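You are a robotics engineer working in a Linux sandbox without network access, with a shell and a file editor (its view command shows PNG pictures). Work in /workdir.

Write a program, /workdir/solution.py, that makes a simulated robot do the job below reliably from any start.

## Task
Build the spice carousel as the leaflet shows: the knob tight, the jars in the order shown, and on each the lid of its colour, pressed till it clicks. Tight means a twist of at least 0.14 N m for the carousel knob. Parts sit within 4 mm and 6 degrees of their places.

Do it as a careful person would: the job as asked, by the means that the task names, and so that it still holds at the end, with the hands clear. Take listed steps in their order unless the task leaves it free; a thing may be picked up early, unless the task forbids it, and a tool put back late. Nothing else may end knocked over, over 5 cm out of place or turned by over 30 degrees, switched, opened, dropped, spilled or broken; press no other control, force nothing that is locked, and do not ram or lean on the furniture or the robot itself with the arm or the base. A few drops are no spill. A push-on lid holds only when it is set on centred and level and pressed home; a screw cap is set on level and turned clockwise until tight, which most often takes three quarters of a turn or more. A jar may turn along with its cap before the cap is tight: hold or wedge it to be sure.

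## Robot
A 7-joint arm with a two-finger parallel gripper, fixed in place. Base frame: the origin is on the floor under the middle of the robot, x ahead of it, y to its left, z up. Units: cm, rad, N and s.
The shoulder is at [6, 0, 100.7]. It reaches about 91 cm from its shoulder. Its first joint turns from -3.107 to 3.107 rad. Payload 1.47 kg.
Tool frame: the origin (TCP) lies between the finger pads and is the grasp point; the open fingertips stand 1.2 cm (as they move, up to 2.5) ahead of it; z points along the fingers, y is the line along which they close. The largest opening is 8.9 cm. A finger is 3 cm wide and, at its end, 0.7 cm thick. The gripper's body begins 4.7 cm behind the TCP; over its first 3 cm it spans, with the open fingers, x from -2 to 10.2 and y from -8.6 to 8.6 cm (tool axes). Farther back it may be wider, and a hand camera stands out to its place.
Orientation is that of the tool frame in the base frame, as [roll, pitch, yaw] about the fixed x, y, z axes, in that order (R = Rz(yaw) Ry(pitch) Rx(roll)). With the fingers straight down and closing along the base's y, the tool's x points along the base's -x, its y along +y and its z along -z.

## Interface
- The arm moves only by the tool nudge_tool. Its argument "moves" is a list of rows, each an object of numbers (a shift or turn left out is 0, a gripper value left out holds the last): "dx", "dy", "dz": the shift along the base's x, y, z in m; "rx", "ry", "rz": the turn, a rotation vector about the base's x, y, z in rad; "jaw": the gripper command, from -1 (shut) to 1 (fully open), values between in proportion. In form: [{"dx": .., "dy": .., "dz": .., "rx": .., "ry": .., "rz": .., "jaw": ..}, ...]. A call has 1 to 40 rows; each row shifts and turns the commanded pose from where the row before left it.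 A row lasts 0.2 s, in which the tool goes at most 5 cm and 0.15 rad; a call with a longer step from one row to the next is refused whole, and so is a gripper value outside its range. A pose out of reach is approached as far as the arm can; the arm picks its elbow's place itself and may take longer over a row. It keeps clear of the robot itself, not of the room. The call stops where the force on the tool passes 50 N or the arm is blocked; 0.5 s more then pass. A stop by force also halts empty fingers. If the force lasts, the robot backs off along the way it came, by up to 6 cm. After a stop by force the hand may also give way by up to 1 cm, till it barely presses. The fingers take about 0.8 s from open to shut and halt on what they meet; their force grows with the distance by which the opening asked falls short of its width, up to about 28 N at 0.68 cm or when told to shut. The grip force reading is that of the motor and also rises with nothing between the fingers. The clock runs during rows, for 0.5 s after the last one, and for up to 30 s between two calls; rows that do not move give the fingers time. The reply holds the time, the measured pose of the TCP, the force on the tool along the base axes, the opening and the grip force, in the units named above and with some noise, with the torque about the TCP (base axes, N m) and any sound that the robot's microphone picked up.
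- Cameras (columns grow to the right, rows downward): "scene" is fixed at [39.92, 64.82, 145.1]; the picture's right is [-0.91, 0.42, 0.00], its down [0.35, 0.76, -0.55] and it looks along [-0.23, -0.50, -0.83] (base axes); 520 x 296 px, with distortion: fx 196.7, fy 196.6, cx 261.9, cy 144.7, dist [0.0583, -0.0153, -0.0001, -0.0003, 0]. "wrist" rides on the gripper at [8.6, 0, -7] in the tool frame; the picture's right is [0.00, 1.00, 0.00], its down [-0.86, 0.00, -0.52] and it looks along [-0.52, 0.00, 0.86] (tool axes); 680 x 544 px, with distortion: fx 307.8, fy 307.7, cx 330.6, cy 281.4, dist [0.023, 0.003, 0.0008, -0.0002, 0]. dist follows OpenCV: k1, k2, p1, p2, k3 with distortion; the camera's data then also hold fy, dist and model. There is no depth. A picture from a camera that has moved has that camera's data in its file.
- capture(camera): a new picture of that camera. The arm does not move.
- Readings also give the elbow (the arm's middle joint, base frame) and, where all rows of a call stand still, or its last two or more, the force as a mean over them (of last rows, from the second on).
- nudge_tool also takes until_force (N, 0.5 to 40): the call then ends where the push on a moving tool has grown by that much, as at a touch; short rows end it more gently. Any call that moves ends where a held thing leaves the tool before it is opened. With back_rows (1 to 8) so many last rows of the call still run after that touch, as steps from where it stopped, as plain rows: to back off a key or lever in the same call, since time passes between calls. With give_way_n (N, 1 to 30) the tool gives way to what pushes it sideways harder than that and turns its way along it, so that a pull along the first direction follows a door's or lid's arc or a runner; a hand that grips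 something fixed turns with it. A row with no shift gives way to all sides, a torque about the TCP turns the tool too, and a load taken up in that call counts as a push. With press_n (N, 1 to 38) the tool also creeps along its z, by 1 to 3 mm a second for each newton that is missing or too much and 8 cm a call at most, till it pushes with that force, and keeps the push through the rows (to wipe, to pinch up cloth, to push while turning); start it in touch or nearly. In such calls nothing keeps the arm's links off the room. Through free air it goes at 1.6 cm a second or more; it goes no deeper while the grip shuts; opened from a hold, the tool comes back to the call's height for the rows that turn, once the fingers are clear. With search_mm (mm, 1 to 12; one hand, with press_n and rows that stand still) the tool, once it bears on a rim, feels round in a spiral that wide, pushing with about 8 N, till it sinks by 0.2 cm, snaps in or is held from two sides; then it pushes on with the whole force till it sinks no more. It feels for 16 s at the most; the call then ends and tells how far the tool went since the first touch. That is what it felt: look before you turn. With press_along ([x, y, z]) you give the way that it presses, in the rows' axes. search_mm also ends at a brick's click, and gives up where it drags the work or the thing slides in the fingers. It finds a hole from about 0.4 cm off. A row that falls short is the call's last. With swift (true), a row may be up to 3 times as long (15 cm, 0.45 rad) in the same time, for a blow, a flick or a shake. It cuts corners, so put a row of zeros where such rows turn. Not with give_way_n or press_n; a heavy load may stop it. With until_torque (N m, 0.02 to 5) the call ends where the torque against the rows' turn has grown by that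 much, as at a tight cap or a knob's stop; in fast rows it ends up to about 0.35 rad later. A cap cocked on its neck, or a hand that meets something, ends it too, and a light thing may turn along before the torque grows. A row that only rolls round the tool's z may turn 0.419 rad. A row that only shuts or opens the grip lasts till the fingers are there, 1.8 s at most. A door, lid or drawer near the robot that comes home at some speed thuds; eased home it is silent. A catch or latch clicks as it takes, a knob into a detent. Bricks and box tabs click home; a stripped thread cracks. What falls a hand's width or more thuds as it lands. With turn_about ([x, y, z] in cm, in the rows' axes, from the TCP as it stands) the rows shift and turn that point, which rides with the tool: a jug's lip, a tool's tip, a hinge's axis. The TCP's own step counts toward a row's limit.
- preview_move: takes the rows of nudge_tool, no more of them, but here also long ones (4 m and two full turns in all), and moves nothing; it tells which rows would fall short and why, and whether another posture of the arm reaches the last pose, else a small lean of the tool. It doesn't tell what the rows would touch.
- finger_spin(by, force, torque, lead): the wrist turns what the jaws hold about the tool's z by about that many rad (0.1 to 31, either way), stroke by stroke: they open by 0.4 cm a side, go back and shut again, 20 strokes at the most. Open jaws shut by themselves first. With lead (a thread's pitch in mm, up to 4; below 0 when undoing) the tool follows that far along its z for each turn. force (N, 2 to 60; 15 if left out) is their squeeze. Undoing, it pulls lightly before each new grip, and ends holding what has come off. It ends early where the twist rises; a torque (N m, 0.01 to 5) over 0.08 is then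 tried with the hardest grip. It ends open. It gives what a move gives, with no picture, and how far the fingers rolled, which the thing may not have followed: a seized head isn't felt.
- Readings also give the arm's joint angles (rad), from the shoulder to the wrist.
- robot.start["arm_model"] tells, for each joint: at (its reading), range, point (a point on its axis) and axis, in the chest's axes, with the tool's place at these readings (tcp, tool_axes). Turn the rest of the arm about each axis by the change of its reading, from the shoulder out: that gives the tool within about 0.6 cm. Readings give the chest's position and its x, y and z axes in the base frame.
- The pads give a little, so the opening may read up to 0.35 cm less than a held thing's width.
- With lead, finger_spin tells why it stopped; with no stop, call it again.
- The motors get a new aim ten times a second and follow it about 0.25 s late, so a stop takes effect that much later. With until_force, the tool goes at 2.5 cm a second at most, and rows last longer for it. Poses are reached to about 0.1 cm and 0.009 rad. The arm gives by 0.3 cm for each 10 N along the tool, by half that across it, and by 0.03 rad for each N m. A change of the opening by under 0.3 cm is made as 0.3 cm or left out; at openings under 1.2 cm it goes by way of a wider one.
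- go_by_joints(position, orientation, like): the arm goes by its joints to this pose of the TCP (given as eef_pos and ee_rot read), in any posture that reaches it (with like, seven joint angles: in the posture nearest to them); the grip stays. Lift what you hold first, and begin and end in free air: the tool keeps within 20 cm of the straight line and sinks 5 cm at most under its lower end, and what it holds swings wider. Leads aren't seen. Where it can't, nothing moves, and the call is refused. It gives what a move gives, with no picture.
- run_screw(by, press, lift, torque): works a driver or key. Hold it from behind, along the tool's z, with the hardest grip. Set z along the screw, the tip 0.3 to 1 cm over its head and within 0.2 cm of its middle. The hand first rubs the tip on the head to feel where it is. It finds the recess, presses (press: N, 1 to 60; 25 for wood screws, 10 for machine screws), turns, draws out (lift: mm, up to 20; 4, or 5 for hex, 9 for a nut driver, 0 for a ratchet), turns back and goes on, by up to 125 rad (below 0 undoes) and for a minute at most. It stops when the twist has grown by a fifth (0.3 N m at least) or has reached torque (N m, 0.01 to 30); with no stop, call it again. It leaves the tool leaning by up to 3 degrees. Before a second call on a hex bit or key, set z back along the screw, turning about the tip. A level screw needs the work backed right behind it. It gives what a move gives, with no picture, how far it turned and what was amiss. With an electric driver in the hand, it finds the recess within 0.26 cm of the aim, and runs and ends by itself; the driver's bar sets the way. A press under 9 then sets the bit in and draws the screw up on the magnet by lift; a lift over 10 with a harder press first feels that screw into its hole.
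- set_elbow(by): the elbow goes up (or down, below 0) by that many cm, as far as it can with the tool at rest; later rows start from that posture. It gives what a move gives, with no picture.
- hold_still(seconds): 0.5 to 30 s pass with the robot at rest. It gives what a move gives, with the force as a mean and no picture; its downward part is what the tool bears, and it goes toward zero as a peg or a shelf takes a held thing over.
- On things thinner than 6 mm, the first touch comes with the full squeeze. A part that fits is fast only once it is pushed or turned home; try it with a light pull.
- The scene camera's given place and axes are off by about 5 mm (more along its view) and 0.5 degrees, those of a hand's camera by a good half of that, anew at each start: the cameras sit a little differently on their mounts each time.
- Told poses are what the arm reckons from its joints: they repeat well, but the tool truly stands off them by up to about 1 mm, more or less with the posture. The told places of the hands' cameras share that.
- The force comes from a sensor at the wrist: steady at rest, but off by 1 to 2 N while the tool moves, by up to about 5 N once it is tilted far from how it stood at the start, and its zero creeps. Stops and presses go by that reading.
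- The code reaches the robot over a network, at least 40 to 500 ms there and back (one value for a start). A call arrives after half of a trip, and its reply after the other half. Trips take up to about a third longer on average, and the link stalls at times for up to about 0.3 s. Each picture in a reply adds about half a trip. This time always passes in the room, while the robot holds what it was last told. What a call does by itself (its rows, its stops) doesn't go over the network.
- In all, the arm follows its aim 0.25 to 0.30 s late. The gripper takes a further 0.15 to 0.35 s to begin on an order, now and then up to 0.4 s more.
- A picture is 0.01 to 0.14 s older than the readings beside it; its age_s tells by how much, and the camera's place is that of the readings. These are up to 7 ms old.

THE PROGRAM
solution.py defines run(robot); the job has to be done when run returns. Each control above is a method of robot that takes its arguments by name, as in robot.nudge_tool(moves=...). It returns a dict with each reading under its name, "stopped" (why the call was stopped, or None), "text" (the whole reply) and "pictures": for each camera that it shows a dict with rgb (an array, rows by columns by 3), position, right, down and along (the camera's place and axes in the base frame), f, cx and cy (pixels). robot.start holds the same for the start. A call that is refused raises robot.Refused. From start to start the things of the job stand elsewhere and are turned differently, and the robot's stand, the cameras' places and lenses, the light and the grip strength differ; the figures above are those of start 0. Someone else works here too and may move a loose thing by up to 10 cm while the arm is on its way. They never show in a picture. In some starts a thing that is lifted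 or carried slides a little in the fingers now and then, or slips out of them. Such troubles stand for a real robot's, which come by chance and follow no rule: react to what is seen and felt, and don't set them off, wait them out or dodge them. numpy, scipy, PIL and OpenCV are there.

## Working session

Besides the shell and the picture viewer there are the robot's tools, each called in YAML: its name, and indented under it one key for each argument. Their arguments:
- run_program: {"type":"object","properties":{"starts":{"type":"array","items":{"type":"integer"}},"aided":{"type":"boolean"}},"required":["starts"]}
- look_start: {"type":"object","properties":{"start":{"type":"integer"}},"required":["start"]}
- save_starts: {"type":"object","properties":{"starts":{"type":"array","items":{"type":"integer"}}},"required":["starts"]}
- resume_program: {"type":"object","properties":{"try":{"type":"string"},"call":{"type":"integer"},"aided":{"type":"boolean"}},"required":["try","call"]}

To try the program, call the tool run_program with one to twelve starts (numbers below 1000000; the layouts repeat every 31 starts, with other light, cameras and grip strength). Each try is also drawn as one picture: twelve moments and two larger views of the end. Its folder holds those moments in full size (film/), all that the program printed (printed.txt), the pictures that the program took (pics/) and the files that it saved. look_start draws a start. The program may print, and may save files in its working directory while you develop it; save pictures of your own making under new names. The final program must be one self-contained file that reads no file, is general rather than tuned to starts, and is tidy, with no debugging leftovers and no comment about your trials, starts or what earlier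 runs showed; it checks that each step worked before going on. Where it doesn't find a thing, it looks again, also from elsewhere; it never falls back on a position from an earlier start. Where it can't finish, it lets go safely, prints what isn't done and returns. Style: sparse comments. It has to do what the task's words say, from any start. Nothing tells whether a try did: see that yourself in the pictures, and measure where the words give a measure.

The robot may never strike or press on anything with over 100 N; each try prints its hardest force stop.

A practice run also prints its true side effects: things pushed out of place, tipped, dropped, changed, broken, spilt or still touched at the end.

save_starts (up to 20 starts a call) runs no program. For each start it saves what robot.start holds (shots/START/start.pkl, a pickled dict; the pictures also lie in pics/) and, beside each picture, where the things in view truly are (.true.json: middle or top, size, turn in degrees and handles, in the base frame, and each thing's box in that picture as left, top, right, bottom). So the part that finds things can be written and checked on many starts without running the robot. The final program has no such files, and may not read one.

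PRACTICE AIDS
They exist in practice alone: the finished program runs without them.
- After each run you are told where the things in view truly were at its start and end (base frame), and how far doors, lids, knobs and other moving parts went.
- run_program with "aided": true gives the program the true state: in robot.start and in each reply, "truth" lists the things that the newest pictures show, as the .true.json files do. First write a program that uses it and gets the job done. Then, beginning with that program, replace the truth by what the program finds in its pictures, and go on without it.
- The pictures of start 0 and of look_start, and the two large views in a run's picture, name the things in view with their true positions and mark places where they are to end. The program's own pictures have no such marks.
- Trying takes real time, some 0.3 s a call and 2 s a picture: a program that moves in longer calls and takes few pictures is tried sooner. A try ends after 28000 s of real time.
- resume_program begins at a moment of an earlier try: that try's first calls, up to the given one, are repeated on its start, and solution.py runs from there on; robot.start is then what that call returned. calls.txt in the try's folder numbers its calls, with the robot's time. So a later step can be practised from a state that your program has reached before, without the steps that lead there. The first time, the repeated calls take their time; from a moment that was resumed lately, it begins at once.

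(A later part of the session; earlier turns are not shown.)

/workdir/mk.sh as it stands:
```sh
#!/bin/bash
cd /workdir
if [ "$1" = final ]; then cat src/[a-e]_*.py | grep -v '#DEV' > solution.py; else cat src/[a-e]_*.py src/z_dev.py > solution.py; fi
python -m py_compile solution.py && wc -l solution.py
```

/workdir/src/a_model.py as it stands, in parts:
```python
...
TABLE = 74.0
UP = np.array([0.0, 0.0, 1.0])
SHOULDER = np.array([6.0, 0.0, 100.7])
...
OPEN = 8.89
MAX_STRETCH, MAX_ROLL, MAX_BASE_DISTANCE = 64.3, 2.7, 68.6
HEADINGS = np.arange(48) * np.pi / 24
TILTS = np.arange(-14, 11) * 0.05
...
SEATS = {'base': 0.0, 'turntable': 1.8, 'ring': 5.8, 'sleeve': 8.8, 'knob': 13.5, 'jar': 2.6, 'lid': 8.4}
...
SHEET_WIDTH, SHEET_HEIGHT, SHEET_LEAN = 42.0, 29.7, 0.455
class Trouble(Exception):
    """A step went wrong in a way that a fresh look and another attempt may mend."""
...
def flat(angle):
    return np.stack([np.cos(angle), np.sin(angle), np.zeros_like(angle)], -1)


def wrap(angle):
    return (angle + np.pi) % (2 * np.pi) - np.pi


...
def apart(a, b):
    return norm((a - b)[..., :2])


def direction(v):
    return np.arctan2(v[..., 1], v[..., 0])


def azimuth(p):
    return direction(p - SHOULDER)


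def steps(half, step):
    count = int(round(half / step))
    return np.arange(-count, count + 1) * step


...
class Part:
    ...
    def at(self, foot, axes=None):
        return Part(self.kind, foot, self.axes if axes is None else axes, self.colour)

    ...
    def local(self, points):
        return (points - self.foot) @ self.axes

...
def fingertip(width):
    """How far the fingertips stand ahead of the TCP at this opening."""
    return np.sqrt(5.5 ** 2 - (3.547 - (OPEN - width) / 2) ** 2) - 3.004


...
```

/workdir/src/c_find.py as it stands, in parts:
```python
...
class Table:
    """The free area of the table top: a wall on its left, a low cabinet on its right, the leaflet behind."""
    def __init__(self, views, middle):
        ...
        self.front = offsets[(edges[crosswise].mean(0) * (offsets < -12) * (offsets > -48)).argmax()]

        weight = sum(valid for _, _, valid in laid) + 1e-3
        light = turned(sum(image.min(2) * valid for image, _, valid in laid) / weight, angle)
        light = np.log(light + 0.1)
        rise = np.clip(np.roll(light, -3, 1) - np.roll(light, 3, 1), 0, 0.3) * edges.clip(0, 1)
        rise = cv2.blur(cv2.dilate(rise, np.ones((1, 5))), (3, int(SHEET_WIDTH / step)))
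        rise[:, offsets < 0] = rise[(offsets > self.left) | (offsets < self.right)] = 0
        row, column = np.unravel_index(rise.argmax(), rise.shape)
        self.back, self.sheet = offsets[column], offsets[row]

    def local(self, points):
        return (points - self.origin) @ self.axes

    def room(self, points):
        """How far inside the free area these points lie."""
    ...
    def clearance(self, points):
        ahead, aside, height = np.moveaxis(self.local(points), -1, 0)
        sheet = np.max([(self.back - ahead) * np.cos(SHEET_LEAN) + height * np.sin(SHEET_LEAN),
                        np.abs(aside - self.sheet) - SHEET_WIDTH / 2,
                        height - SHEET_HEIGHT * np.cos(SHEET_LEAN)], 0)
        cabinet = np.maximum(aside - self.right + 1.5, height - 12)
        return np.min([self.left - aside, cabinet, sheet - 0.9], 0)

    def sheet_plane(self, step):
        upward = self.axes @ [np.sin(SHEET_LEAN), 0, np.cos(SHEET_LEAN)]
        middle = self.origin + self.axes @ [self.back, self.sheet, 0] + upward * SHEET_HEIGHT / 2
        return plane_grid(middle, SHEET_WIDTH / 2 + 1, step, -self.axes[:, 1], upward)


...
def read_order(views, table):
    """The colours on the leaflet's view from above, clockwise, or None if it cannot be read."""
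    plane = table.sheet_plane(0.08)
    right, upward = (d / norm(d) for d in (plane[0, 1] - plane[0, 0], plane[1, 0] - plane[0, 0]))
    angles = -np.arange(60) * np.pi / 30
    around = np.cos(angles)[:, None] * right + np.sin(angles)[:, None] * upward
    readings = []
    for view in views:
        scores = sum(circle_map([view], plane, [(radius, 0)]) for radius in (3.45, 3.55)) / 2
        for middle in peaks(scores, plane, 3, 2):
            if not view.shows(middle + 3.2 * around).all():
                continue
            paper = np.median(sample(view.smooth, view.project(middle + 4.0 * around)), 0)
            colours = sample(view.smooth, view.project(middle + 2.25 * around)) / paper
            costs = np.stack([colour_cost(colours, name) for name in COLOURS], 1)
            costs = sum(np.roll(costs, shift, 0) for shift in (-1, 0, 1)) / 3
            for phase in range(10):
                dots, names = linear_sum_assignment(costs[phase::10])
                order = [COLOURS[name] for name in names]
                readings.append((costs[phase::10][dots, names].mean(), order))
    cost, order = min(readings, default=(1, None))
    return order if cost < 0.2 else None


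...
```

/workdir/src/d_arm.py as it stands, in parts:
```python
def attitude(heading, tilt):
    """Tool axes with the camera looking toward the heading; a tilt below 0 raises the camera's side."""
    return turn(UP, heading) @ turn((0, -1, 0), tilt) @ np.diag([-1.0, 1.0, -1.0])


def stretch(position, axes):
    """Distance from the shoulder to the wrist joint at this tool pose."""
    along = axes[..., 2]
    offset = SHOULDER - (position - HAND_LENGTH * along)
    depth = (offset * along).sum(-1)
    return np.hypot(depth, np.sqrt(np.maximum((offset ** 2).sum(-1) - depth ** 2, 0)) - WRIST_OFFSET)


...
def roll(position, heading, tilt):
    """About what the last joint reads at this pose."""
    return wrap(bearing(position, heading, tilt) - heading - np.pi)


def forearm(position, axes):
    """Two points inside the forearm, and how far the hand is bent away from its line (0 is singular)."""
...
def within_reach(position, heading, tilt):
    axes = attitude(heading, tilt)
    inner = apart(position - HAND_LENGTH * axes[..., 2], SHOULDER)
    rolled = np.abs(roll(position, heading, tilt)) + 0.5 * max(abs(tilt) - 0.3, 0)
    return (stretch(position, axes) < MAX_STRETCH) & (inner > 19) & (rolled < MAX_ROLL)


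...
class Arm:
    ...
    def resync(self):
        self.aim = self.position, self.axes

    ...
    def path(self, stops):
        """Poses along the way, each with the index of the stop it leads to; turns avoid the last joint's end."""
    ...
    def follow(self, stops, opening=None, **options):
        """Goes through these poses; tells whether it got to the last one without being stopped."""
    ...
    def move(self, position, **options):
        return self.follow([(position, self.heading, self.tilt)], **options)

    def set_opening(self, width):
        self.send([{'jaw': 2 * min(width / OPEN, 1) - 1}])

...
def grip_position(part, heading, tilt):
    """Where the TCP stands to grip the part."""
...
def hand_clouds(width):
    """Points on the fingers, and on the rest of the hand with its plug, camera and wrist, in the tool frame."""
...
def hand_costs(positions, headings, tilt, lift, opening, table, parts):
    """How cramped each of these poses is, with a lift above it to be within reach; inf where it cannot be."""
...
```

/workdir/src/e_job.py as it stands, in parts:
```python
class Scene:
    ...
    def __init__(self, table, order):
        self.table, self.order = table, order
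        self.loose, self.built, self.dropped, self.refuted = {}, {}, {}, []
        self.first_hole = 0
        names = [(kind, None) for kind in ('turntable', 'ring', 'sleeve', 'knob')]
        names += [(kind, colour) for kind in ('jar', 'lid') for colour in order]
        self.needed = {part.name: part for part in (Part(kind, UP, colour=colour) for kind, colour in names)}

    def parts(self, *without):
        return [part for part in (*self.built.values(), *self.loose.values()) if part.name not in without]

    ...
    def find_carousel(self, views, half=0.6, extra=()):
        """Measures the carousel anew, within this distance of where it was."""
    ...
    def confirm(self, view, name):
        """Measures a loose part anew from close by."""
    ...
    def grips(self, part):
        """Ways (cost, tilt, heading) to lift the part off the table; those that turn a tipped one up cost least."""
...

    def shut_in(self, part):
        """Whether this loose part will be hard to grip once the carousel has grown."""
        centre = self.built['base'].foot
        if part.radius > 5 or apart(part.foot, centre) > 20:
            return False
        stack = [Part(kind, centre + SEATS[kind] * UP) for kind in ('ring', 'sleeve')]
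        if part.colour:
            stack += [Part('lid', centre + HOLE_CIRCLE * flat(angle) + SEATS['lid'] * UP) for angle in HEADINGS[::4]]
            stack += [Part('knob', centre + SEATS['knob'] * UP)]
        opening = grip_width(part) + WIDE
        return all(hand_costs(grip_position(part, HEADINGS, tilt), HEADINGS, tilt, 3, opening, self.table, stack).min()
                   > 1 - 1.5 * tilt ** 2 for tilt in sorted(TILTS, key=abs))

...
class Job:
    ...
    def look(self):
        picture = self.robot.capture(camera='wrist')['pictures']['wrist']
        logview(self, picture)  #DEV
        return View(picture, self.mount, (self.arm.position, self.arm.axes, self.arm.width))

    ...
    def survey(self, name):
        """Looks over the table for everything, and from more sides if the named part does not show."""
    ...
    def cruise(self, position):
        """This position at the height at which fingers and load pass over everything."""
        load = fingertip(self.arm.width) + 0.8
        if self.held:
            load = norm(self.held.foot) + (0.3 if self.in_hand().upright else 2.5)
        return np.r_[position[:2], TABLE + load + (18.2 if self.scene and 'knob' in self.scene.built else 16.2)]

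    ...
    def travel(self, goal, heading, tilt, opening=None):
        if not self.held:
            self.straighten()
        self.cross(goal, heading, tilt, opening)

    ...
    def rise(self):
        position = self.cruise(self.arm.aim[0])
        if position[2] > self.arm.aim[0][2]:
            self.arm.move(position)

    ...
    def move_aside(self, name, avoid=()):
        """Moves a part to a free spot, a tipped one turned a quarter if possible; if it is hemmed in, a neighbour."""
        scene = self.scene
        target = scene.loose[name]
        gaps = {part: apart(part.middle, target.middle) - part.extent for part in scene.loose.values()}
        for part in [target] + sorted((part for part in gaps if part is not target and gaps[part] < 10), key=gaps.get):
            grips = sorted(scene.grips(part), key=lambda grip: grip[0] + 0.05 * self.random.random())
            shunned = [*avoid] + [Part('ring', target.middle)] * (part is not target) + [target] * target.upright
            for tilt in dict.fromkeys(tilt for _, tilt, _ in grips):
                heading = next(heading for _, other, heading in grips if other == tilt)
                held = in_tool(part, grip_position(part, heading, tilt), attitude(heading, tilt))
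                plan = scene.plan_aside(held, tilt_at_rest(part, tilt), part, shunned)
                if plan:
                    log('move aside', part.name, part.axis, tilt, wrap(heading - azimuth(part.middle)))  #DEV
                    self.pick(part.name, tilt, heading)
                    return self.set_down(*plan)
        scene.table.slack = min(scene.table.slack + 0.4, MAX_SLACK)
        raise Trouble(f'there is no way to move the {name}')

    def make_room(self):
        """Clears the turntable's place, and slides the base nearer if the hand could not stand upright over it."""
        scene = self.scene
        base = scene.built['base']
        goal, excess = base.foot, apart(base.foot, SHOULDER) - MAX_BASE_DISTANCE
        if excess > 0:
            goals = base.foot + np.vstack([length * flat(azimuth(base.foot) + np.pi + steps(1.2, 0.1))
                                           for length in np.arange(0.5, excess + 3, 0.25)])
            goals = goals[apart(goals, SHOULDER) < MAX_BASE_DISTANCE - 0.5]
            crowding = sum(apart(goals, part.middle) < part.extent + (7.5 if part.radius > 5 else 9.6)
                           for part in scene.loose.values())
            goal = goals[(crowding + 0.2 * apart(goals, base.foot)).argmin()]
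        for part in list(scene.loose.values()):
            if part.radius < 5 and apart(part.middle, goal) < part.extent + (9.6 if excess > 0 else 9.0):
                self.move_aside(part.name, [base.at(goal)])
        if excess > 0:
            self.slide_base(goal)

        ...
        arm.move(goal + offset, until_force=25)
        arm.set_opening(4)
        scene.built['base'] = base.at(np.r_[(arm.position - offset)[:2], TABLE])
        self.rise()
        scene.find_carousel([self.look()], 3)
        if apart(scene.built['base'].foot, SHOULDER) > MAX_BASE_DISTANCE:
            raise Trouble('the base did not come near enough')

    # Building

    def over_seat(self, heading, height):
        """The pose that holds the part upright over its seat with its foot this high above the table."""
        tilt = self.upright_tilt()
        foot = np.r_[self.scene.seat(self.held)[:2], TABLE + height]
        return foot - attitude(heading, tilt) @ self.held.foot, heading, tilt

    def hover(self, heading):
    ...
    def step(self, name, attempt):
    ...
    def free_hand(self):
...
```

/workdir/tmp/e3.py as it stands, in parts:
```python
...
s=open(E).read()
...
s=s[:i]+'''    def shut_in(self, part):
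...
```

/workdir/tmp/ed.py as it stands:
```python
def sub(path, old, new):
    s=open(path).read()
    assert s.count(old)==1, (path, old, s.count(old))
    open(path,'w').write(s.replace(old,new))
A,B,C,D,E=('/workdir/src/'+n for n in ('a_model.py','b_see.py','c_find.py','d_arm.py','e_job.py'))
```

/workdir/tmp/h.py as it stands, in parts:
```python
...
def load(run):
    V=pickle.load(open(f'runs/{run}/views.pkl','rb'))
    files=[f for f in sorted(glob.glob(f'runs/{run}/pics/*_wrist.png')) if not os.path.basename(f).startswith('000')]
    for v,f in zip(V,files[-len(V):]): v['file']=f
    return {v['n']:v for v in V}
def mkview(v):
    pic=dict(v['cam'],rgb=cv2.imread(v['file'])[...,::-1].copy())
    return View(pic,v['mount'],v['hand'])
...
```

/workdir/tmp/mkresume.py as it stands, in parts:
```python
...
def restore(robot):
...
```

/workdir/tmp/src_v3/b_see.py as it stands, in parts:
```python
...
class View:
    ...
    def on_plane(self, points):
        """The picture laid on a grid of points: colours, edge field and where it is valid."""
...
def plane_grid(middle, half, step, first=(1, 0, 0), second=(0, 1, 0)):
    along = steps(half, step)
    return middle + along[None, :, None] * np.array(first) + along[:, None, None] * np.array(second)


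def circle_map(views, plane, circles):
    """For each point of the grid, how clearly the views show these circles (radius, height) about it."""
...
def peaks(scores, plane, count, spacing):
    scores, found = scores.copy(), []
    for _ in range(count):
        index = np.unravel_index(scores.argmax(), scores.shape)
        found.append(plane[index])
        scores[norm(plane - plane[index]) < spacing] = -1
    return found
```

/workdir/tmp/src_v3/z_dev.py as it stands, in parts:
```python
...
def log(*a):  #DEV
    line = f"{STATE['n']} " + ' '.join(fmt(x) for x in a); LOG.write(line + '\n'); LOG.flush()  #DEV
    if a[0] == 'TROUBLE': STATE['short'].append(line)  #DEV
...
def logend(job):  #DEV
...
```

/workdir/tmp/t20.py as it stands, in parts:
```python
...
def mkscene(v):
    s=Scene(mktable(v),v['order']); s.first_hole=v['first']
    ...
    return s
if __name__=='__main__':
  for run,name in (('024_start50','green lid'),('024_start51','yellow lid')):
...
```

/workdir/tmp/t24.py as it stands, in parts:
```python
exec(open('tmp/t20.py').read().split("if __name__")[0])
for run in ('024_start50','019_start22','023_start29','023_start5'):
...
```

View /workdir/tmp/m.png

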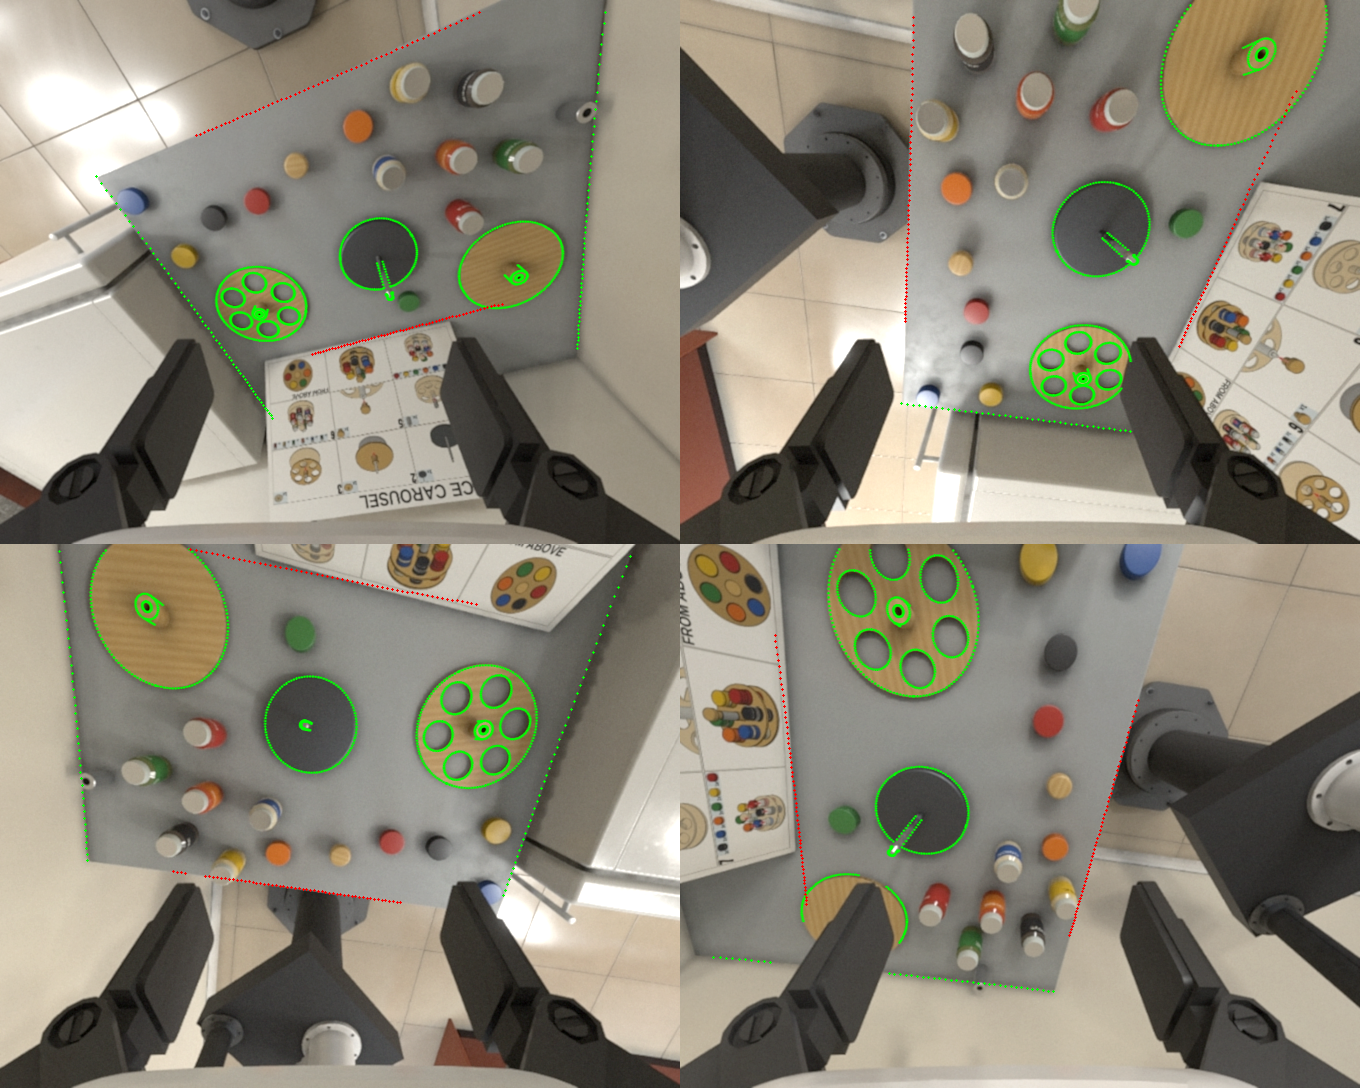

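```bash
cd /workdir && cat > tmp/e4.py <<'EOF'
from ed import *
sub(C, """        row, column = np.unravel_index(rise.argmax(), rise.shape)
        self.back, self.sheet = offsets[column], offsets[row]
""", """        row, column = np.unravel_index(rise.argmax(), rise.shape)
        self.back, self.old = offsets[column], offsets[row]
        paper = light[:, column + 3:column + 15].mean(1) - np.median(light[np.ix_(crosswise, lengthwise)])
        paper = (paper - 0.1).clip(0, 0.25) * (offsets < self.left) * (offsets > self.right)
        self.sheet = offsets[np.convolve(paper, np.ones(int(SHEET_WIDTH / step)), 'same').argmax()]
        self.paper = paper
""")
EOF
cd tmp && python e4.py && cd .. && cat > tmp/t26.py <<'EOF'
exec(open('tmp/h.py').read())
from multiprocessing import Pool
def one(run):
    V=load(run); last=V[list(V)[-1]]
    ns=[n for n in V if V[n]['table'] is None][-4:]
    middle=last['table']['origin'] if last['table'] else np.array([48.4,58.9,74.])
    if not last['table']: ns=list(V)[-8:-4]
    vs=[mkview(dict(V[n],mount=last['mount'])) for n in ns]
    T=Table(vs,middle)
    plane=T.sheet_plane(0.08); best=(0,)
    for v in vs:
        sc=sum(circle_map([v], plane, [(r, 0)]) for r in (3.45, 3.55))/2
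        if sc.max()>best[0]: best=(sc.max(),T.local(peaks(sc,plane,1,1)[0]))
    return run,T.old,T.sheet,best[0],best[1][1]-T.sheet,best[1][2],T.paper.sum()/210,read_order(vs,T) is not None
runs=sorted(os.path.basename(r) for r in glob.glob('runs/02[345]*')+glob.glob('runs/019*'))
cv2.setNumThreads(1)
with Pool(8) as p:
    for r in p.map(one,runs): print(r[0],*np.round(r[1:],2))
EOF
nproc; time python tmp/t26.py
```

```text
2
019_start10 -0.8 -0.8 0.51 -13.28 4.43 0.16 1.0
019_start16 7.6 5.0 0.58 -11.28 3.78 0.09 1.0
019_start22 12.0 11.4 0.57 -13.12 4.0 0.11 1.0
019_start27 0.0 1.4 0.47 -14.4 4.72 0.16 1.0
019_start32 2.4 2.0 0.44 -13.04 4.5 0.14 1.0
019_start7 -2.4 -3.0 0.43 -13.04 4.14 0.15 1.0
023_start1 2.2 2.0 0.55 -13.36 4.5 0.15 1.0
023_start11 -2.0 -3.0 0.57 -12.72 3.93 0.13 1.0
023_start12 2.0 1.8 0.51 -13.2 4.43 0.18 1.0
023_start13 1.2 0.6 0.53 -13.12 4.14 0.13 1.0
023_start14 3.4 -4.4 0.42 -5.6 3.35 0.12 1.0
023_start17 2.0 1.4 0.5 -13.04 4.43 0.17 1.0
023_start2 2.8 1.8 0.51 -12.56 4.28 0.22 1.0
023_start29 -4.2 -4.4 0.56 -13.2 4.5 0.17 1.0
023_start4 -2.4 -2.4 0.56 -13.36 4.43 0.13 1.0
023_start5 3.8 -4.6 0.53 -5.12 4.5 0.11 1.0
023_start6 8.0 8.0 0.55 -13.44 4.5 0.14 1.0
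023_start9 3.4 2.8 0.57 -13.04 4.28 0.1 1.0
024_start11 -1.6 -2.0 0.56 -13.2 4.28 0.13 1.0
024_start34 -6.4 -7.2 0.4 -12.56 4.36 0.15 1.0
024_start39 1.0 0.0 0.52 -13.04 3.93 0.14 1.0
024_start46 1.4 1.0 0.47 -13.2 4.36 0.14 1.0
024_start49 -3.2 -4.4 0.5 -12.64 3.93 0.11 1.0
024_start50 -2.8 -3.8 0.59 -12.96 3.85 0.12 1.0
024_start51 4.0 3.4 0.44 -12.96 4.14 0.16 1.0
024_start52 14.0 4.8 0.4 -4.48 3.21 0.11 1.0
024_start54 4.2 3.8 0.46 -13.2 4.21 0.16 1.0
024_start55 4.8 4.6 0.55 -13.28 4.36 0.16 1.0
024_start56 2.0 1.4 0.55 -12.96 4.28 0.15 1.0
024_start57 9.6 9.2 0.5 -13.04 4.5 0.12 1.0
025_start50 -2.8 -3.8 0.59 -13.04 3.85 0.12 1.0
025_start51 4.0 3.4 0.43 -12.96 4.21 0.17 1.0
025_start53 11.4 10.6 0.51 -13.12 4.0 0.12 1.0
025_start59 6.4 6.0 0.53 -13.12 4.36 0.19 1.0
025_start60 -4.0 -4.2 0.58 -13.12 4.43 0.2 1.0
025_start61 8.0 -11.4 0.52 -12.4 3.28 0.14 1.0
025_start62 4.4 4.0 0.53 -13.2 4.43 0.11 1.0
025_start63 1.8 1.4 0.46 -13.04 4.5 0.17 1.0
025_start81 -3.0 -3.8 0.54 -13.04 3.93 0.15 1.0
025_start82 4.2 3.6 0.52 -13.04 4.21 0.16 1.0
real	0m53.447s
user	1m44.007s
sys	0m1.757s
```

```bash
cd /workdir && cat > tmp/e5.py <<'EOF'
from ed import *
sub(C, """        self.back, self.old = offsets[column], offsets[row]
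        paper = light[:, column + 3:column + 15].mean(1) - np.median(light[np.ix_(crosswise, lengthwise)])
        paper = (paper - 0.1).clip(0, 0.25) * (offsets < self.left) * (offsets > self.right)
        self.sheet = offsets[np.convolve(paper, np.ones(int(SHEET_WIDTH / step)), 'same').argmax()]
        self.paper = paper
""", """        self.back, self.sheet = offsets[column], 0
        self.old = offsets[row]
        plane = self.sheet_plane(step, 64)[np.abs(offsets) < SHEET_HEIGHT / 2, ::-1]
        borders = sum(np.convolve(view.on_plane(plane)[1][..., 0].mean(0).clip(0), np.hanning(9), 'same') for view in views)
        reach = round(SHEET_WIDTH / 2 / step)
        self.paper = np.roll(borders, reach) * np.roll(borders, -reach) * rise[:, column]
        self.sheet = offsets[self.paper.argmax()]
""")
sub(C, "    def sheet_plane(self, step):", "    def sheet_plane(self, step, half):")
sub(C, "plane_grid(middle, SHEET_WIDTH / 2 + 1, step, -self", "plane_grid(middle, half, step, -self")
sub(C, "table.sheet_plane(0.08)", "table.sheet_plane(0.08, SHEET_WIDTH / 2 + 1)")
EOF
cd tmp && python e5.py && cd .. && sed -i 's/T.sheet_plane(0.08)/T.sheet_plane(0.08,22)/; s/T.paper.sum()\/210/(T.paper*(np.abs(steps(64,0.2)-T.sheet)>2.5)).max()\/T.paper.max()/; s/Pool(8)/Pool(2)/' tmp/t26.py && time python tmp/t26.py | column -c 200
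```

```text
bash: column: command not found
Exception ignored on flushing sys.stdout:
BrokenPipeError: [Errno 32] Broken pipe

real	0m54.424s
user	1m46.753s
sys	0m0.587s
```

```bash
cd /workdir && python tmp/t26.py | sed 's/_start/:/' | paste - - 
```

```text
019:10 -0.8 -0.4 0.51 -13.68 4.43 0.05 1.0	019:16 7.6 6.8 0.57 -13.04 3.78 0.2 1.0
019:22 12.0 11.6 0.57 -13.36 4.0 0.03 1.0	019:27 0.0 1.2 0.47 -14.16 4.72 0.45 1.0
019:32 2.4 2.4 0.44 -13.44 4.5 0.06 1.0	019:7 -2.4 -2.4 0.42 -13.6 4.14 0.2 1.0
023:1 2.2 2.2 0.56 -13.52 4.5 0.05 1.0	023:11 -2.0 -2.2 0.57 -13.52 3.93 0.12 1.0
023:12 2.0 2.2 0.51 -13.6 4.43 0.06 1.0	023:13 1.2 1.0 0.53 -13.52 4.14 0.18 1.0
023:14 3.4 3.0 0.42 -13.04 3.35 0.05 1.0	023:17 2.0 2.0 0.51 -13.6 4.5 0.04 1.0
023:2 2.8 2.8 0.51 -13.6 4.28 0.02 1.0	023:29 -4.2 -4.0 0.56 -13.6 4.5 0.23 1.0
023:4 -2.4 -2.2 0.56 -13.52 4.43 0.13 1.0	023:5 3.8 3.8 0.53 -13.52 4.5 0.08 1.0
023:6 8.0 8.2 0.56 -13.68 4.5 0.04 1.0	023:9 3.4 3.4 0.57 -13.6 4.28 0.06 1.0
024:11 -1.6 -1.6 0.56 -13.6 4.28 0.15 1.0	024:34 -6.4 -6.2 0.4 -13.6 4.36 0.1 1.0
024:39 1.0 0.4 0.52 -13.44 3.93 0.18 1.0	024:46 1.4 1.6 0.48 -13.76 4.36 0.1 1.0
024:49 -3.2 -3.6 0.5 -13.44 3.93 0.13 1.0	024:50 -2.8 -3.4 0.59 -13.36 3.85 0.47 1.0
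024:51 4.0 4.0 0.43 -13.52 4.14 0.04 1.0	024:52 14.0 12.6 0.39 -12.8 3.35 0.13 1.0
024:54 4.2 4.0 0.47 -13.44 4.21 0.08 1.0	024:55 4.8 5.0 0.55 -13.68 4.36 0.02 1.0
024:56 2.0 2.0 0.55 -13.6 4.28 0.03 1.0	024:57 9.6 9.6 0.5 -13.44 4.5 0.05 1.0
025:50 -2.8 -3.4 0.59 -13.44 3.85 0.5 1.0	025:51 4.0 4.0 0.44 -13.52 4.28 0.03 1.0
025:53 11.4 10.8 0.51 -13.36 4.0 0.01 1.0	025:59 6.4 6.6 0.53 -13.68 4.36 0.05 1.0
025:60 -4.0 -3.8 0.58 -13.52 4.43 0.32 1.0	025:61 8.0 -10.2 0.52 -13.6 3.28 0.07 1.0
025:62 4.4 4.2 0.53 -13.44 4.43 0.04 1.0	025:63 1.8 2.0 0.46 -13.68 4.5 0.05 1.0
025:81 -3.0 -3.4 0.54 -13.44 3.93 0.6 1.0	025:82 4.2 4.2 0.52 -13.6 4.21 0.02 1.0
```

```bash
cd /workdir && python - <<'EOF'
import sys; sys.path.insert(0,'tmp')
from ed import *
sub(C, """        row, column = np.unravel_index(rise.argmax(), rise.shape)
        self.back, self.sheet = offsets[column], 0
        self.old = offsets[row]
""", """        column = rise.max(0).argmax()
        self.back, self.sheet = offsets[column], 0
""")
sub(C, """        borders = sum(np.convolve(view.on_plane(plane)[1][..., 0].mean(0).clip(0), np.hanning(9), 'same') for view in views)
        reach = round(SHEET_WIDTH / 2 / step)
        self.paper = np.roll(borders, reach) * np.roll(borders, -reach) * rise[:, column]
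        self.sheet = offsets[self.paper.argmax()]
""", """        borders = sum(view.on_plane(plane)[1][..., 0].mean(0).clip(0) for view in views)
        borders, reach = np.convolve(borders, np.hanning(9), 'same'), round(SHEET_WIDTH / 2 / step)
        self.sheet = offsets[(np.roll(borders, reach) * np.roll(borders, -reach) * rise[:, column]).argmax()]
""")
EOF
cat > tmp/t27.py <<'EOF'
exec(open('tmp/t20.py').read().split("if __name__")[0])
for kind in ('turntable','ring','lid','jar','knob'):
  out=[]
  for tilt in (-0.5,-0.7,-0.8,-0.9,-1.0,-1.1,-1.2,-1.3):
    for r in np.arange(100,60,-0.2):
        p=Part(kind,np.r_[6+r,0,74]); pos=grip_position(p,np.array(np.pi),tilt)
        if stretch(pos,attitude(np.array(np.pi),tilt))<MAX_STRETCH: break
    body=pos+hand_clouds(4.4)[1]@attitude(np.array(np.pi),tilt).T
    out.append(f'{tilt}:{r:.1f} low{body[:,2].min()-74:.1f} b{forearm(pos,attitude(np.array(np.pi),tilt))[1]:.2f}')
  print(kind,*out,sep=' | ')
V=load('025_start81'); v=V[list(V)[-1]]; s=mkscene(v); p=s.loose['turntable']; T=s.table; name='turntable'
print(p.foot,apart(p.foot,SHOULDER),'local',T.local(p.foot),'left',T.left,'back',T.back,'sheet',T.sheet, 'az',azimuth(p.foot),direction(T.axes[:,0]))
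for tilt in (-0.7,-0.8,-0.9,-1.0,-1.1,-1.2):
        pos=grip_position(p,HEADINGS,tilt); ax=attitude(HEADINGS,tilt)
        good=within_reach(pos+3*UP,HEADINGS,tilt)
        fingers, body = (pos[:, None] + cloud @ np.swapaxes(ax, 1, 2) for cloud in hand_clouds(4.4))
        bones,bend=forearm(pos,ax); o=s.parts(name)
        near,far=clearance(fingers,T,o),clearance(body,T,o)
        print('%.1f'%tilt,[(round(float(wrap(HEADINGS[i]-azimuth(p.foot))),1),round(float(near[i]),1),round(float(far[i]),1),round(float(clearance(bones,T,o)[i])),round(float(bend[i]),2)) for i in np.nonzero(good)[0]][:7])
EOF
python tmp/t27.py; grep -B14 -A3 -m1 TROUBLE runs/025_start53/log.txt | cut -c1-200
```

```text
turntable | -0.5:83.2 low5.1 b0.61 | -0.7:86.4 low4.6 b0.38 | -0.8:87.4 low4.3 b0.24 | -0.9:88.2 low4.0 b0.10 | -1.0:88.6 low3.6 b-0.04 | -1.1:88.8 low2.8 b-0.17 | -1.2:88.4 low1.7 b-0.31 | -1.3:87.4 low0.5 b-0.46
ring | -0.5:83.0 low4.9 b0.59 | -0.7:86.2 low4.4 b0.36 | -0.8:87.4 low4.1 b0.24 | -0.9:88.2 low3.7 b0.10 | -1.0:88.6 low3.4 b-0.04 | -1.1:88.6 low2.5 b-0.19 | -1.2:88.2 low1.4 b-0.32 | -1.3:87.4 low0.3 b-0.45
lid | -0.5:83.0 low4.2 b0.59 | -0.7:86.0 low3.7 b0.35 | -0.8:87.2 low3.4 b0.23 | -0.9:88.0 low3.0 b0.09 | -1.0:88.4 low2.7 b-0.05 | -1.1:88.4 low1.9 b-0.19 | -1.2:87.8 low0.8 b-0.34 | -1.3:87.2 low-0.3 b-0.45
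jar | -0.5:83.2 low9.8 b0.65 | -0.7:86.8 low9.3 b0.44 | -0.8:88.0 low9.0 b0.31 | -0.9:89.0 low8.6 b0.17 | -1.0:89.6 low8.3 b0.03 | -1.1:90.0 low7.5 b-0.09 | -1.2:89.8 low6.3 b-0.24 | -1.3:89.2 low5.2 b-0.37
knob | -0.5:83.0 low5.3 b0.60 | -0.7:86.2 low4.8 b0.37 | -0.8:87.4 low4.5 b0.24 | -0.9:88.2 low4.2 b0.10 | -1.0:88.8 low3.8 b-0.02 | -1.1:88.8 low3.0 b-0.17 | -1.2:88.4 low1.9 b-0.31 | -1.3:87.6 low0.8 b-0.44
[25.83 88.54 74.  ] 90.7379036929331 local [ 6.22 27.23  0.  ] left 37.4 back 13.200000000000001 sheet -3.0 az 1.3504794742519401 0.777400066507743
-0.7 []
-0.8 []
-0.9 []
-1.0 []
-1.1 []
-1.2 []
31   . 82.00 [40.87 57.73 79.83] e [-0.13  0.16  0.02] F [0.1 8.  0.8] w 0.99 q [ 1.5   0.76 -0.47  1.73 -0.71  0.36  1.58] 
32   . 84.10 [40.87 57.74 79.83] e [-0.13  0.17  0.02] F [-0.2 -0.2  0.6] w 3.97 q [ 1.5   0.76 -0.47  1.73 -0.71  0.36  1.58] 
33   . 85.90 [41.08 57.16 93.36] e [ 0.08 -0.41 -0.03] F [-0.3 -0.5  0.5] w 3.97 q [ 1.46  0.49 -0.4   1.72 -0.63  0.61  1.35] 
34   . 87.00 [41.03 57.59 93.32] e [ 0.03  0.02 -0.07] F [-0.3 -0.4  0.9] w 3.97 q [ 1.47  0.5  -0.4   1.72 -0.64  0.59  1.37] 
35 carousel [41.87 57.9 ] moved [ 0.05 -0.1 ] -0.00 score 0.47 121
35 plan turntable 0.53 tilt -0.65 -2.75 -2.46 0.00 0.51
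36   . 92.00 [27.66 80.61 93.34] e [ 0.02 -0.   -0.05] F [ 0.2 -0.2  0.4] w 4.35 q [ 1.03  1.15  0.6   0.73 -0.3   0.76 -0.41] 
37 confirm turntable [-0.14 -0.03] 0.78 174 colour 0.03
38   . 97.60 [27.54 80.56 82.92] e [ 0.04 -0.02  0.04] F [0.1 0.  0.1] w 4.35 q [ 1.02  1.26  0.57  0.82 -0.32  0.56 -0.43] 
39 confirm turntable [ 0.04 -0.01] 0.76 168 colour 0.02
40   . 101.00 [27.51 80.6  78.03] e [-0.02  0.02  0.  ] F [0.1 0.  0.5] w 4.35 q [ 1.04  1.38  0.56  0.74 -0.32  0.53 -0.46] 
41   . 102.60 [27.53 80.59 77.97] e [-0.    0.01 -0.06] F [ 0.  -0.2  0.6] w 0.00 q [ 1.04  1.38  0.56  0.74 -0.32  0.53 -0.46] 
41 grip turntable 0.00 -0.65
42   . 104.20 [27.53 80.59 77.97] e [-0.    0.01 -0.06] F [ 0.2 -0.3  0.3] w 4.41 q [ 1.04  1.38  0.56  0.74 -0.32  0.53 -0.46] 
42 TROUBLE turntable the turntable is not between the fingers
43   . 106.30 [27.45 80.57 93.23] e [-0.08 -0.01 -0.11] F [ 0.3 -0.2  0.5] w 4.41 q [ 1.04  1.15  0.58  0.71 -0.28  0.77 -0.41] 
44   . 111.30 [ 27.08  41.96 118.99] e [ 0.03  0.14 -0.01] F [-0.1 -0.3  0. ] w 8.84 q [ 0.05  0.15  1.2   1.31 -0.15  1.77 -2.47] 
46   . 114.70 [ 27.07  48.07 112.  ] e [0.07 0.13 0.  ] F [-0.3  0.   0.3] w 8.84 q [ 0.28  0.29  1.    1.39 -0.1   1.57 -1.36] 
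```

```bash
cd /workdir && python - <<'EOF'
import cv2,glob
a=sorted(glob.glob('runs/025_start81/pics/*_wrist.png'))
import numpy as np
cv2.imwrite('tmp/m.png',np.hstack([cv2.imread(a[6]),cv2.imread(a[9])]))
print(a[6],a[9])
EOF
```

```text
runs/025_start81/pics/017_wrist.png runs/025_start81/pics/026_wrist.png
```

View /workdir/tmp/m.png

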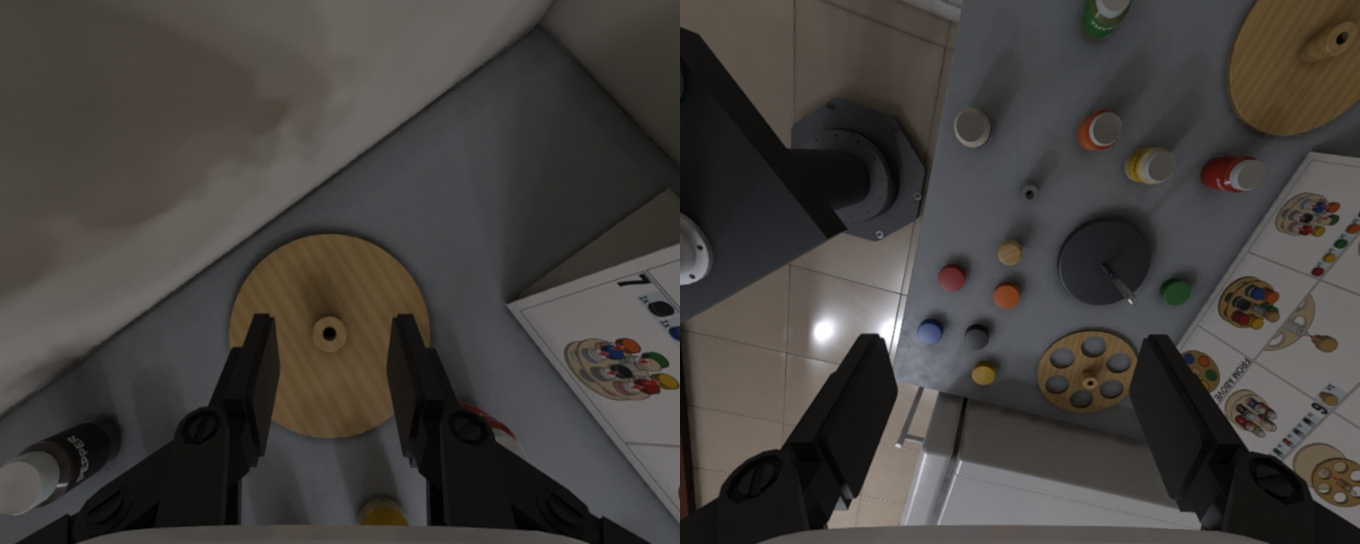

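```bash
cd /workdir && cat > tmp/e6.py <<'EOF'
from ed import *
s=open(E).read()
i=s.index('    def make_room(self):'); j=s.index('    # Building')
s=s[:i]+'''    def clear_place(self, part, goal, radius):
        for other in list(self.scene.loose.values()):
            if other.radius < 5 and apart(other.middle, goal) < other.extent + radius:
                self.move_aside(other.name, [part.at(goal)])

    def make_room(self):
        """Clears the turntable's place, and slides the base nearer if the hand could not stand upright over it."""
        base = self.scene.built['base']
        if apart(base.foot, SHOULDER) > MAX_BASE_DISTANCE:
            self.slide_base(self.scene.nearer(base, MAX_BASE_DISTANCE))
        else:
            self.clear_place(base, base.foot, 9.0)

    def hand_for_drawing(self, part, goal, offset, opening):
        """Offset from the part's foot, heading and tilt at which the hand has room here and at the goal."""
        scene, tilts = self.scene, TILTS[TILTS < -0.45]
        costs = np.array([sum(
            hand_costs(place + offset(HEADINGS, tilt), HEADINGS, tilt, 5, opening, scene.table,
                       scene.parts(part.name) + [part.at(place)] * (part.kind == 'base'))
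            for place in (part.foot, goal)) for tilt in tilts])
        if costs.min() == np.inf:
            raise Trouble(f'there is no way to draw the {part.name} nearer')
        row, column = np.unravel_index(costs.argmin(), costs.shape)
        return offset(HEADINGS[column], tilts[row]), HEADINGS[column], tilts[row]

    def slide_base(self, goal):
        """Draws the base over the table by the foot of its post."""
        arm, scene = self.arm, self.scene
        base, post = scene.built['base'], Part('turntable', SEATS['turntable'] * UP)
        self.clear_place(base, goal, 9.6)
        offset, heading, tilt = self.hand_for_drawing(base, goal, functools.partial(grip_position, post), 3)
        self.travel(self.cruise(base.foot + offset), heading, tilt, 4)
        scene.find_carousel([self.look()])
        if not arm.move(scene.built['base'].foot + offset, until_force=6):
            raise Trouble('the fingers met something beside the post')
        arm.set_opening(0)
        arm.move(goal + offset, until_force=25)
        arm.set_opening(4)
        scene.built['base'] = base.at(np.r_[(arm.position - offset)[:2], TABLE])
        self.rise()
        scene.find_carousel([self.look()], 3)
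        if apart(scene.built['base'].foot, SHOULDER) > MAX_BASE_DISTANCE:
            raise Trouble('the base did not come near enough')

    def slide_disc(self, disc):
        """Draws a disc whose hub is out of reach nearer, with the shut fingers pressed on its top."""
        arm, scene = self.arm, self.scene
        goal = scene.nearer(disc, min(apart(disc.foot, SHOULDER) - 3, MAX_HUB_DISTANCE))
        self.clear_place(disc, goal, 9.6)
        spot = 7.5 * flat(direction(goal - disc.foot)) + disc.profile[1, 1] * UP
        offset, heading, tilt = self.hand_for_drawing(
            disc, goal, lambda way, lean: spot - attitude(way, lean) @ [-1.5, 0, fingertip(0)], 0)
        self.travel(self.cruise(disc.foot + offset), heading, tilt, OPEN)
        disc = scene.confirm(self.look(), disc.name)
        arm.follow([(disc.foot + offset + 3 * UP, heading, tilt)], 0, until_force=6)
        arm.move(disc.foot + offset - UP, until_force=3)
        arm.resync()
        arm.move(np.r_[(goal + offset)[:2], arm.position[2]], press_n=6, press_along=[0, 0, -1])
        self.survey(disc.name)

'''+s[j:]
open(E,'w').write(s)
sub(E, """    def shut_in(self, part):""", '''    def nearer(self, part, limit):
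        """The freest place within this distance of the shoulder to which a large part can be drawn."""
        ways = flat(azimuth(part.foot) + np.pi + steps(1.2, 0.1))
        lengths = np.arange(0.5, apart(part.foot, SHOULDER) - limit + 3, 0.25)
        goals = part.foot + np.vstack(lengths[:, None, None] * ways)
        goals = goals[apart(goals, SHOULDER) < limit - 0.5]
        crowding = 2 * (self.table.left - self.table.local(goals)[:, 1] < part.radius)
        for other in self.parts(part.name):
            crowding += apart(goals, other.middle) < other.extent + (part.radius + 0.5 if other.radius > 5 else 9.6)
        return goals[(crowding + 0.2 * apart(goals, part.foot)).argmin()]

    def shut_in(self, part):''')
sub(E, """        target = scene.loose[name]
        gaps""", """        target = scene.loose[name]
        if target.radius > 5 and apart(target.foot, SHOULDER) > MAX_HUB_DISTANCE and not scene.grips(target):
            return self.slide_disc(target)
        gaps""")
sub(A, "MAX_STRETCH, MAX_ROLL, MAX_BASE_DISTANCE = 64.3, 2.7, 68.6", "MAX_STRETCH, MAX_ROLL, MAX_BASE_DISTANCE, MAX_HUB_DISTANCE = 64.3, 2.7, 68.6, 83.0")
EOF
cd tmp && python e6.py && cd .. && ./mk.sh
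```

```text
1779 solution.py
```

```bash
cd /workdir && python - <<'EOF'
import sys; sys.path.insert(0,'tmp')
from ed import *
sub(E, """        arm.move(np.r_[(goal + offset)[:2], arm.position[2]], press_n=6, press_along=[0, 0, -1])
""", """        way = np.linspace(arm.position, arm.position + goal - disc.foot, 16)
        arm.follow([(point, heading, tilt) for point in way], press_n=6, press_along=[0, 0, -1])
""")
EOF
./mk.sh
```

```text
1780 solution.py
```

run_program:
  starts: [81,61]

```text
start 81: the program ran to its end; ended at 725 s after 278 calls; force stops 0; side effects: none; picture: runs/026_start81/film.png
truly, at the start (base frame, cm): carousel base middle [39.2, 57.2, 81.3], turned -42.0 degrees; bamboo turntable middle [21.8, 82.5, 76.0], turned 132.0 degrees; bamboo jar ring middle [58.1, 46.8, 75.5], turned 147.0 degrees; steel sleeve middle [24.2, 51.8, 76.3], turned -101.0 degrees; red spice jar middle [34.3, 75.9, 77.5], turned 36.0 degrees; yellow spice jar middle [28.4, 67.0, 77.5], turned 158.0 degrees; green spice jar middle [10.8, 67.8, 77.5], turned -119.0 degrees; orange spice jar middle [21.6, 62.7, 77.5], turned -110.0 degrees; blue spice jar middle [14.1, 49.2, 77.5], turned -40.0 degrees; black spice jar middle [2.9, 70.3, 77.5], turned -63.0 degrees; carousel knob middle [30.6, 45.5, 75.6], turned -89.0 degrees; red jar lid middle [30.4, 35.2, 74.8], turned -54.0 degrees; yellow jar lid middle [48.9, 30.4, 74.8], turned 103.0 degrees; green jar lid middle [49.2, 65.6, 74.8], turned -172.0 degrees; orange jar lid middle [37.1, 41.4, 74.8], turned -52.0 degrees; blue jar lid middle [37.1, 26.6, 74.8], turned -4.0 degrees
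truly, at the end (base frame, cm): bamboo turntable middle [39.3, 57.2, 77.8], turned 131.0 degrees; bamboo jar ring middle [39.3, 57.2, 81.3], turned 156.0 degrees; steel sleeve middle [39.3, 57.2, 85.1], turned -101.0 degrees; red spice jar middle [39.9, 51.5, 80.1], turned 35.0 degrees; yellow spice jar middle [44.7, 54.9, 80.1], turned 159.0 degrees; green spice jar middle [44.1, 60.8, 80.1], turned -120.0 degrees; orange spice jar middle [38.5, 63.1, 80.1], turned -110.0 degrees; blue spice jar middle [33.9, 59.7, 80.1], turned -37.0 degrees; black spice jar middle [34.4, 53.8, 80.1], turned 155.0 degrees; carousel knob middle [39.2, 57.2, 89.1], turned -81.0 degrees; red jar lid middle [39.9, 51.5, 83.3], turned -53.0 degrees; yellow jar lid middle [44.7, 54.9, 83.3], turned -39.0 degrees; green jar lid middle [44.1, 60.8, 83.3], turned -113.0 degrees; orange jar lid middle [38.5, 63.1, 83.3], turned -13.0 degrees; blue jar lid middle [33.9, 59.7, 83.3], turned 19.0 degrees; black jar lid middle [34.4, 53.8, 83.3], turned 42.0 degrees
done; 16; real; 301; cpu; 59

start 61: the program ran to its end; ended at 796 s after 291 calls; force stops 0; side effects: none; picture: runs/026_start61/film.png
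truly, at the start (base frame, cm): carousel base middle [42.2, 54.7, 81.3], turned 34.0 degrees; bamboo turntable middle [34.0, 78.7, 76.0], turned 143.0 degrees; bamboo jar ring middle [62.7, 39.1, 75.5], turned -28.0 degrees; steel sleeve middle [10.6, 68.0, 76.3], turned 122.0 degrees; red spice jar middle [29.2, 63.1, 77.5], turned -64.0 degrees; yellow spice jar middle [17.5, 45.1, 77.5], turned 11.0 degrees; green spice jar middle [18.5, 64.2, 77.5], turned -28.0 degrees; orange spice jar middle [22.3, 56.2, 77.5], turned 42.0 degrees; blue spice jar middle [28.4, 48.4, 77.5], turned 54.0 degrees; black spice jar middle [14.2, 53.5, 77.5], turned 16.0 degrees; carousel knob middle [33.6, 35.2, 75.6], turned -55.0 degrees; red jar lid middle [41.9, 31.4, 74.8], turned 78.0 degrees; yellow jar lid middle [57.3, 22.6, 74.8], turned 43.0 degrees; green jar lid middle [48.6, 65.4, 74.8], turned -38.0 degrees; orange jar lid middle [24.9, 41.4, 74.8], turned 125.0 degrees; blue jar lid middle [50.7, 12.9, 74.8], turned 93.0 degrees
truly, at the end (base frame, cm): bamboo turntable middle [42.2, 54.6, 77.8], turned 143.0 degrees; bamboo jar ring middle [42.3, 54.8, 81.3], turned -36.0 degrees; steel sleeve middle [42.3, 54.8, 85.1], turned 147.0 degrees; red spice jar middle [42.9, 60.6, 80.1], turned -63.0 degrees; yellow spice jar middle [37.4, 58.2, 80.1], turned 11.0 degrees; green spice jar middle [37.0, 52.4, 80.1], turned -67.0 degrees; orange spice jar middle [41.8, 48.9, 80.1], turned 42.0 degrees; blue spice jar middle [47.2, 51.4, 80.1], turned 53.0 degrees; black spice jar middle [47.7, 57.3, 80.1], turned 1.0 degrees; carousel knob middle [42.2, 54.7, 89.1], turned -46.0 degrees; red jar lid middle [42.9, 60.6, 83.3], turned 78.0 degrees; yellow jar lid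 middle [37.4, 58.2, 83.3], turned 50.0 degrees; green jar lid middle [37.0, 52.4, 83.3], turned -69.0 degrees; orange jar lid middle [41.8, 48.9, 83.3], turned 157.0 degrees; blue jar lid middle [47.2, 51.4, 83.3], turned -103.0 degrees; black jar lid middle [47.7, 57.3, 83.3], turned -41.0 degrees
done; 16; real; 330; cpu; 74; 57 TROUBLE sleeve the sleeve is not where it was
```

```bash
cd /workdir && cat tmp/mkresume.py; sed -n 20,28p runs/025_start81/calls.txt | cut -c1-120; ls tmp/b_*.py; cat tmp/b_tip.py | head -60; python - <<'EOF'
import pickle
print([v['n'] for v in pickle.load(open('runs/025_start81/views.pkl','rb'))][:16])
EOF
```

```text
# usage: mkresume.py run view_n dev_body_file : appends a dev run() that restores the job's knowledge
import sys,pickle,base64
run,n,body=sys.argv[1:4]
v={x['n']:x for x in pickle.load(open(f'/workdir/runs/{run}/views.pkl','rb'))}[int(n)]
def plain(x):
    import numpy as np
    if isinstance(x,dict): return {k:plain(y) for k,y in x.items()}
    if isinstance(x,(list,tuple)): return [plain(y) for y in x]
    if isinstance(x,(np.ndarray,np.generic)): return x.tolist()
    return x
st=plain({k:v.get(k) for k in ('mount','parts','built','table','order','first')})
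open('/workdir/solution.py','a').write(f'''
ST={st!r}
def restore(robot):
    job=Job(robot); job.mount=np.array(ST['mount'])
    t=Table.__new__(Table); t.__dict__.update({{k:np.array(v) for k,v in ST['table'].items()}})
    sc=job.scene=Scene(t,ST['order'] or ['red','black','blue','orange','green','yellow'])
    for k,f,a,c in ST['parts']:
        p=Part(k,f,np.array(a),c)
        if p.name not in ST['built']: sc.loose[p.name]=p
    P={{Part(k,f,None,c).name:Part(k,f,np.array(a),c) for k,f,a,c in ST['parts']}}
    sc.built={{n:P[n] for n in ST['built']}}
    job.fastened={{n for n in sc.built if n=='knob' or 'lid' in n}}
    sc.first_hole=ST['first'] or 0
    j=[p for p in sc.built.values() if p.kind=='jar']
    if j: sc.first_hole=min(range(6),key=lambda k: apart(sc.hole(j[0].colour,k),j[0].foot))
    job.get_bearings=lambda: None
    return job
'''+open(body).read())
20 52.6 s nudge_tool
21 52.7 s capture
22 57.0 s nudge_tool
23 57.0 s capture
24 60.6 s nudge_tool
25 60.6 s capture
26 74.7 s nudge_tool
27 74.8 s capture
28 77.5 s nudge_tool
tmp/b_flip.py
tmp/b_tip.py
def run(robot):
    job=restore(robot); sc=job.scene; job.home=np.r_[(SHOULDER + 40 * flat(azimuth(sc.table.origin)))[:2], TABLE + 40]
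    sc.confirm=lambda view,name: sc.loose[name]
    sc.neighbours_stayed=lambda *a: True
    job.measure_held=lambda v: None
    try:
        for name,n in (('knob',2),('sleeve',1),('yellow lid',2),('orange lid',1),('red lid',2),('green lid',2),('yellow jar',2)):
            sc.loose[name]=sc.loose[name].flipped()
            for i in range(n):
                job.move_aside(name)
            sc.loose[name]=sc.loose[name].flipped()
    except Trouble as t:
        log('TROUBLE',t)
    job.held=None
    log('expected', [(p.name,p.middle,p.axis) for p in sc.loose.values() if not p.upright])
    for turns in SURVEYS: job.overlook(sc.table.origin,turns)
    logend(job)
[3, 5, 7, 9, 11, 13, 15, 18, 20, 22, 24, 26, 28, 30, 32, 35]
```

```bash
cd /workdir && cat > tmp/b_go.py <<'EOF'
def run(robot):
    job=restore(robot); sc=job.scene; sc.table.slack=0.0
    job.home=np.r_[(SHOULDER + 40 * flat(azimuth(sc.table.origin)))[:2], TABLE + 40]
    sc.needed={k:v for k,v in sc.needed.items()}
    try:
        for attempt in range(3):
            try:
                if attempt: job.free_hand()
                job.survey('turntable'); job.step('turntable',attempt); break
            except Trouble as t: log('TROUBLE',t)
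    finally:
        logend(job)
EOF
./mk.sh; python tmp/mkresume.py 025_start81 26 tmp/b_go.py
```

```text
1780 solution.py
```

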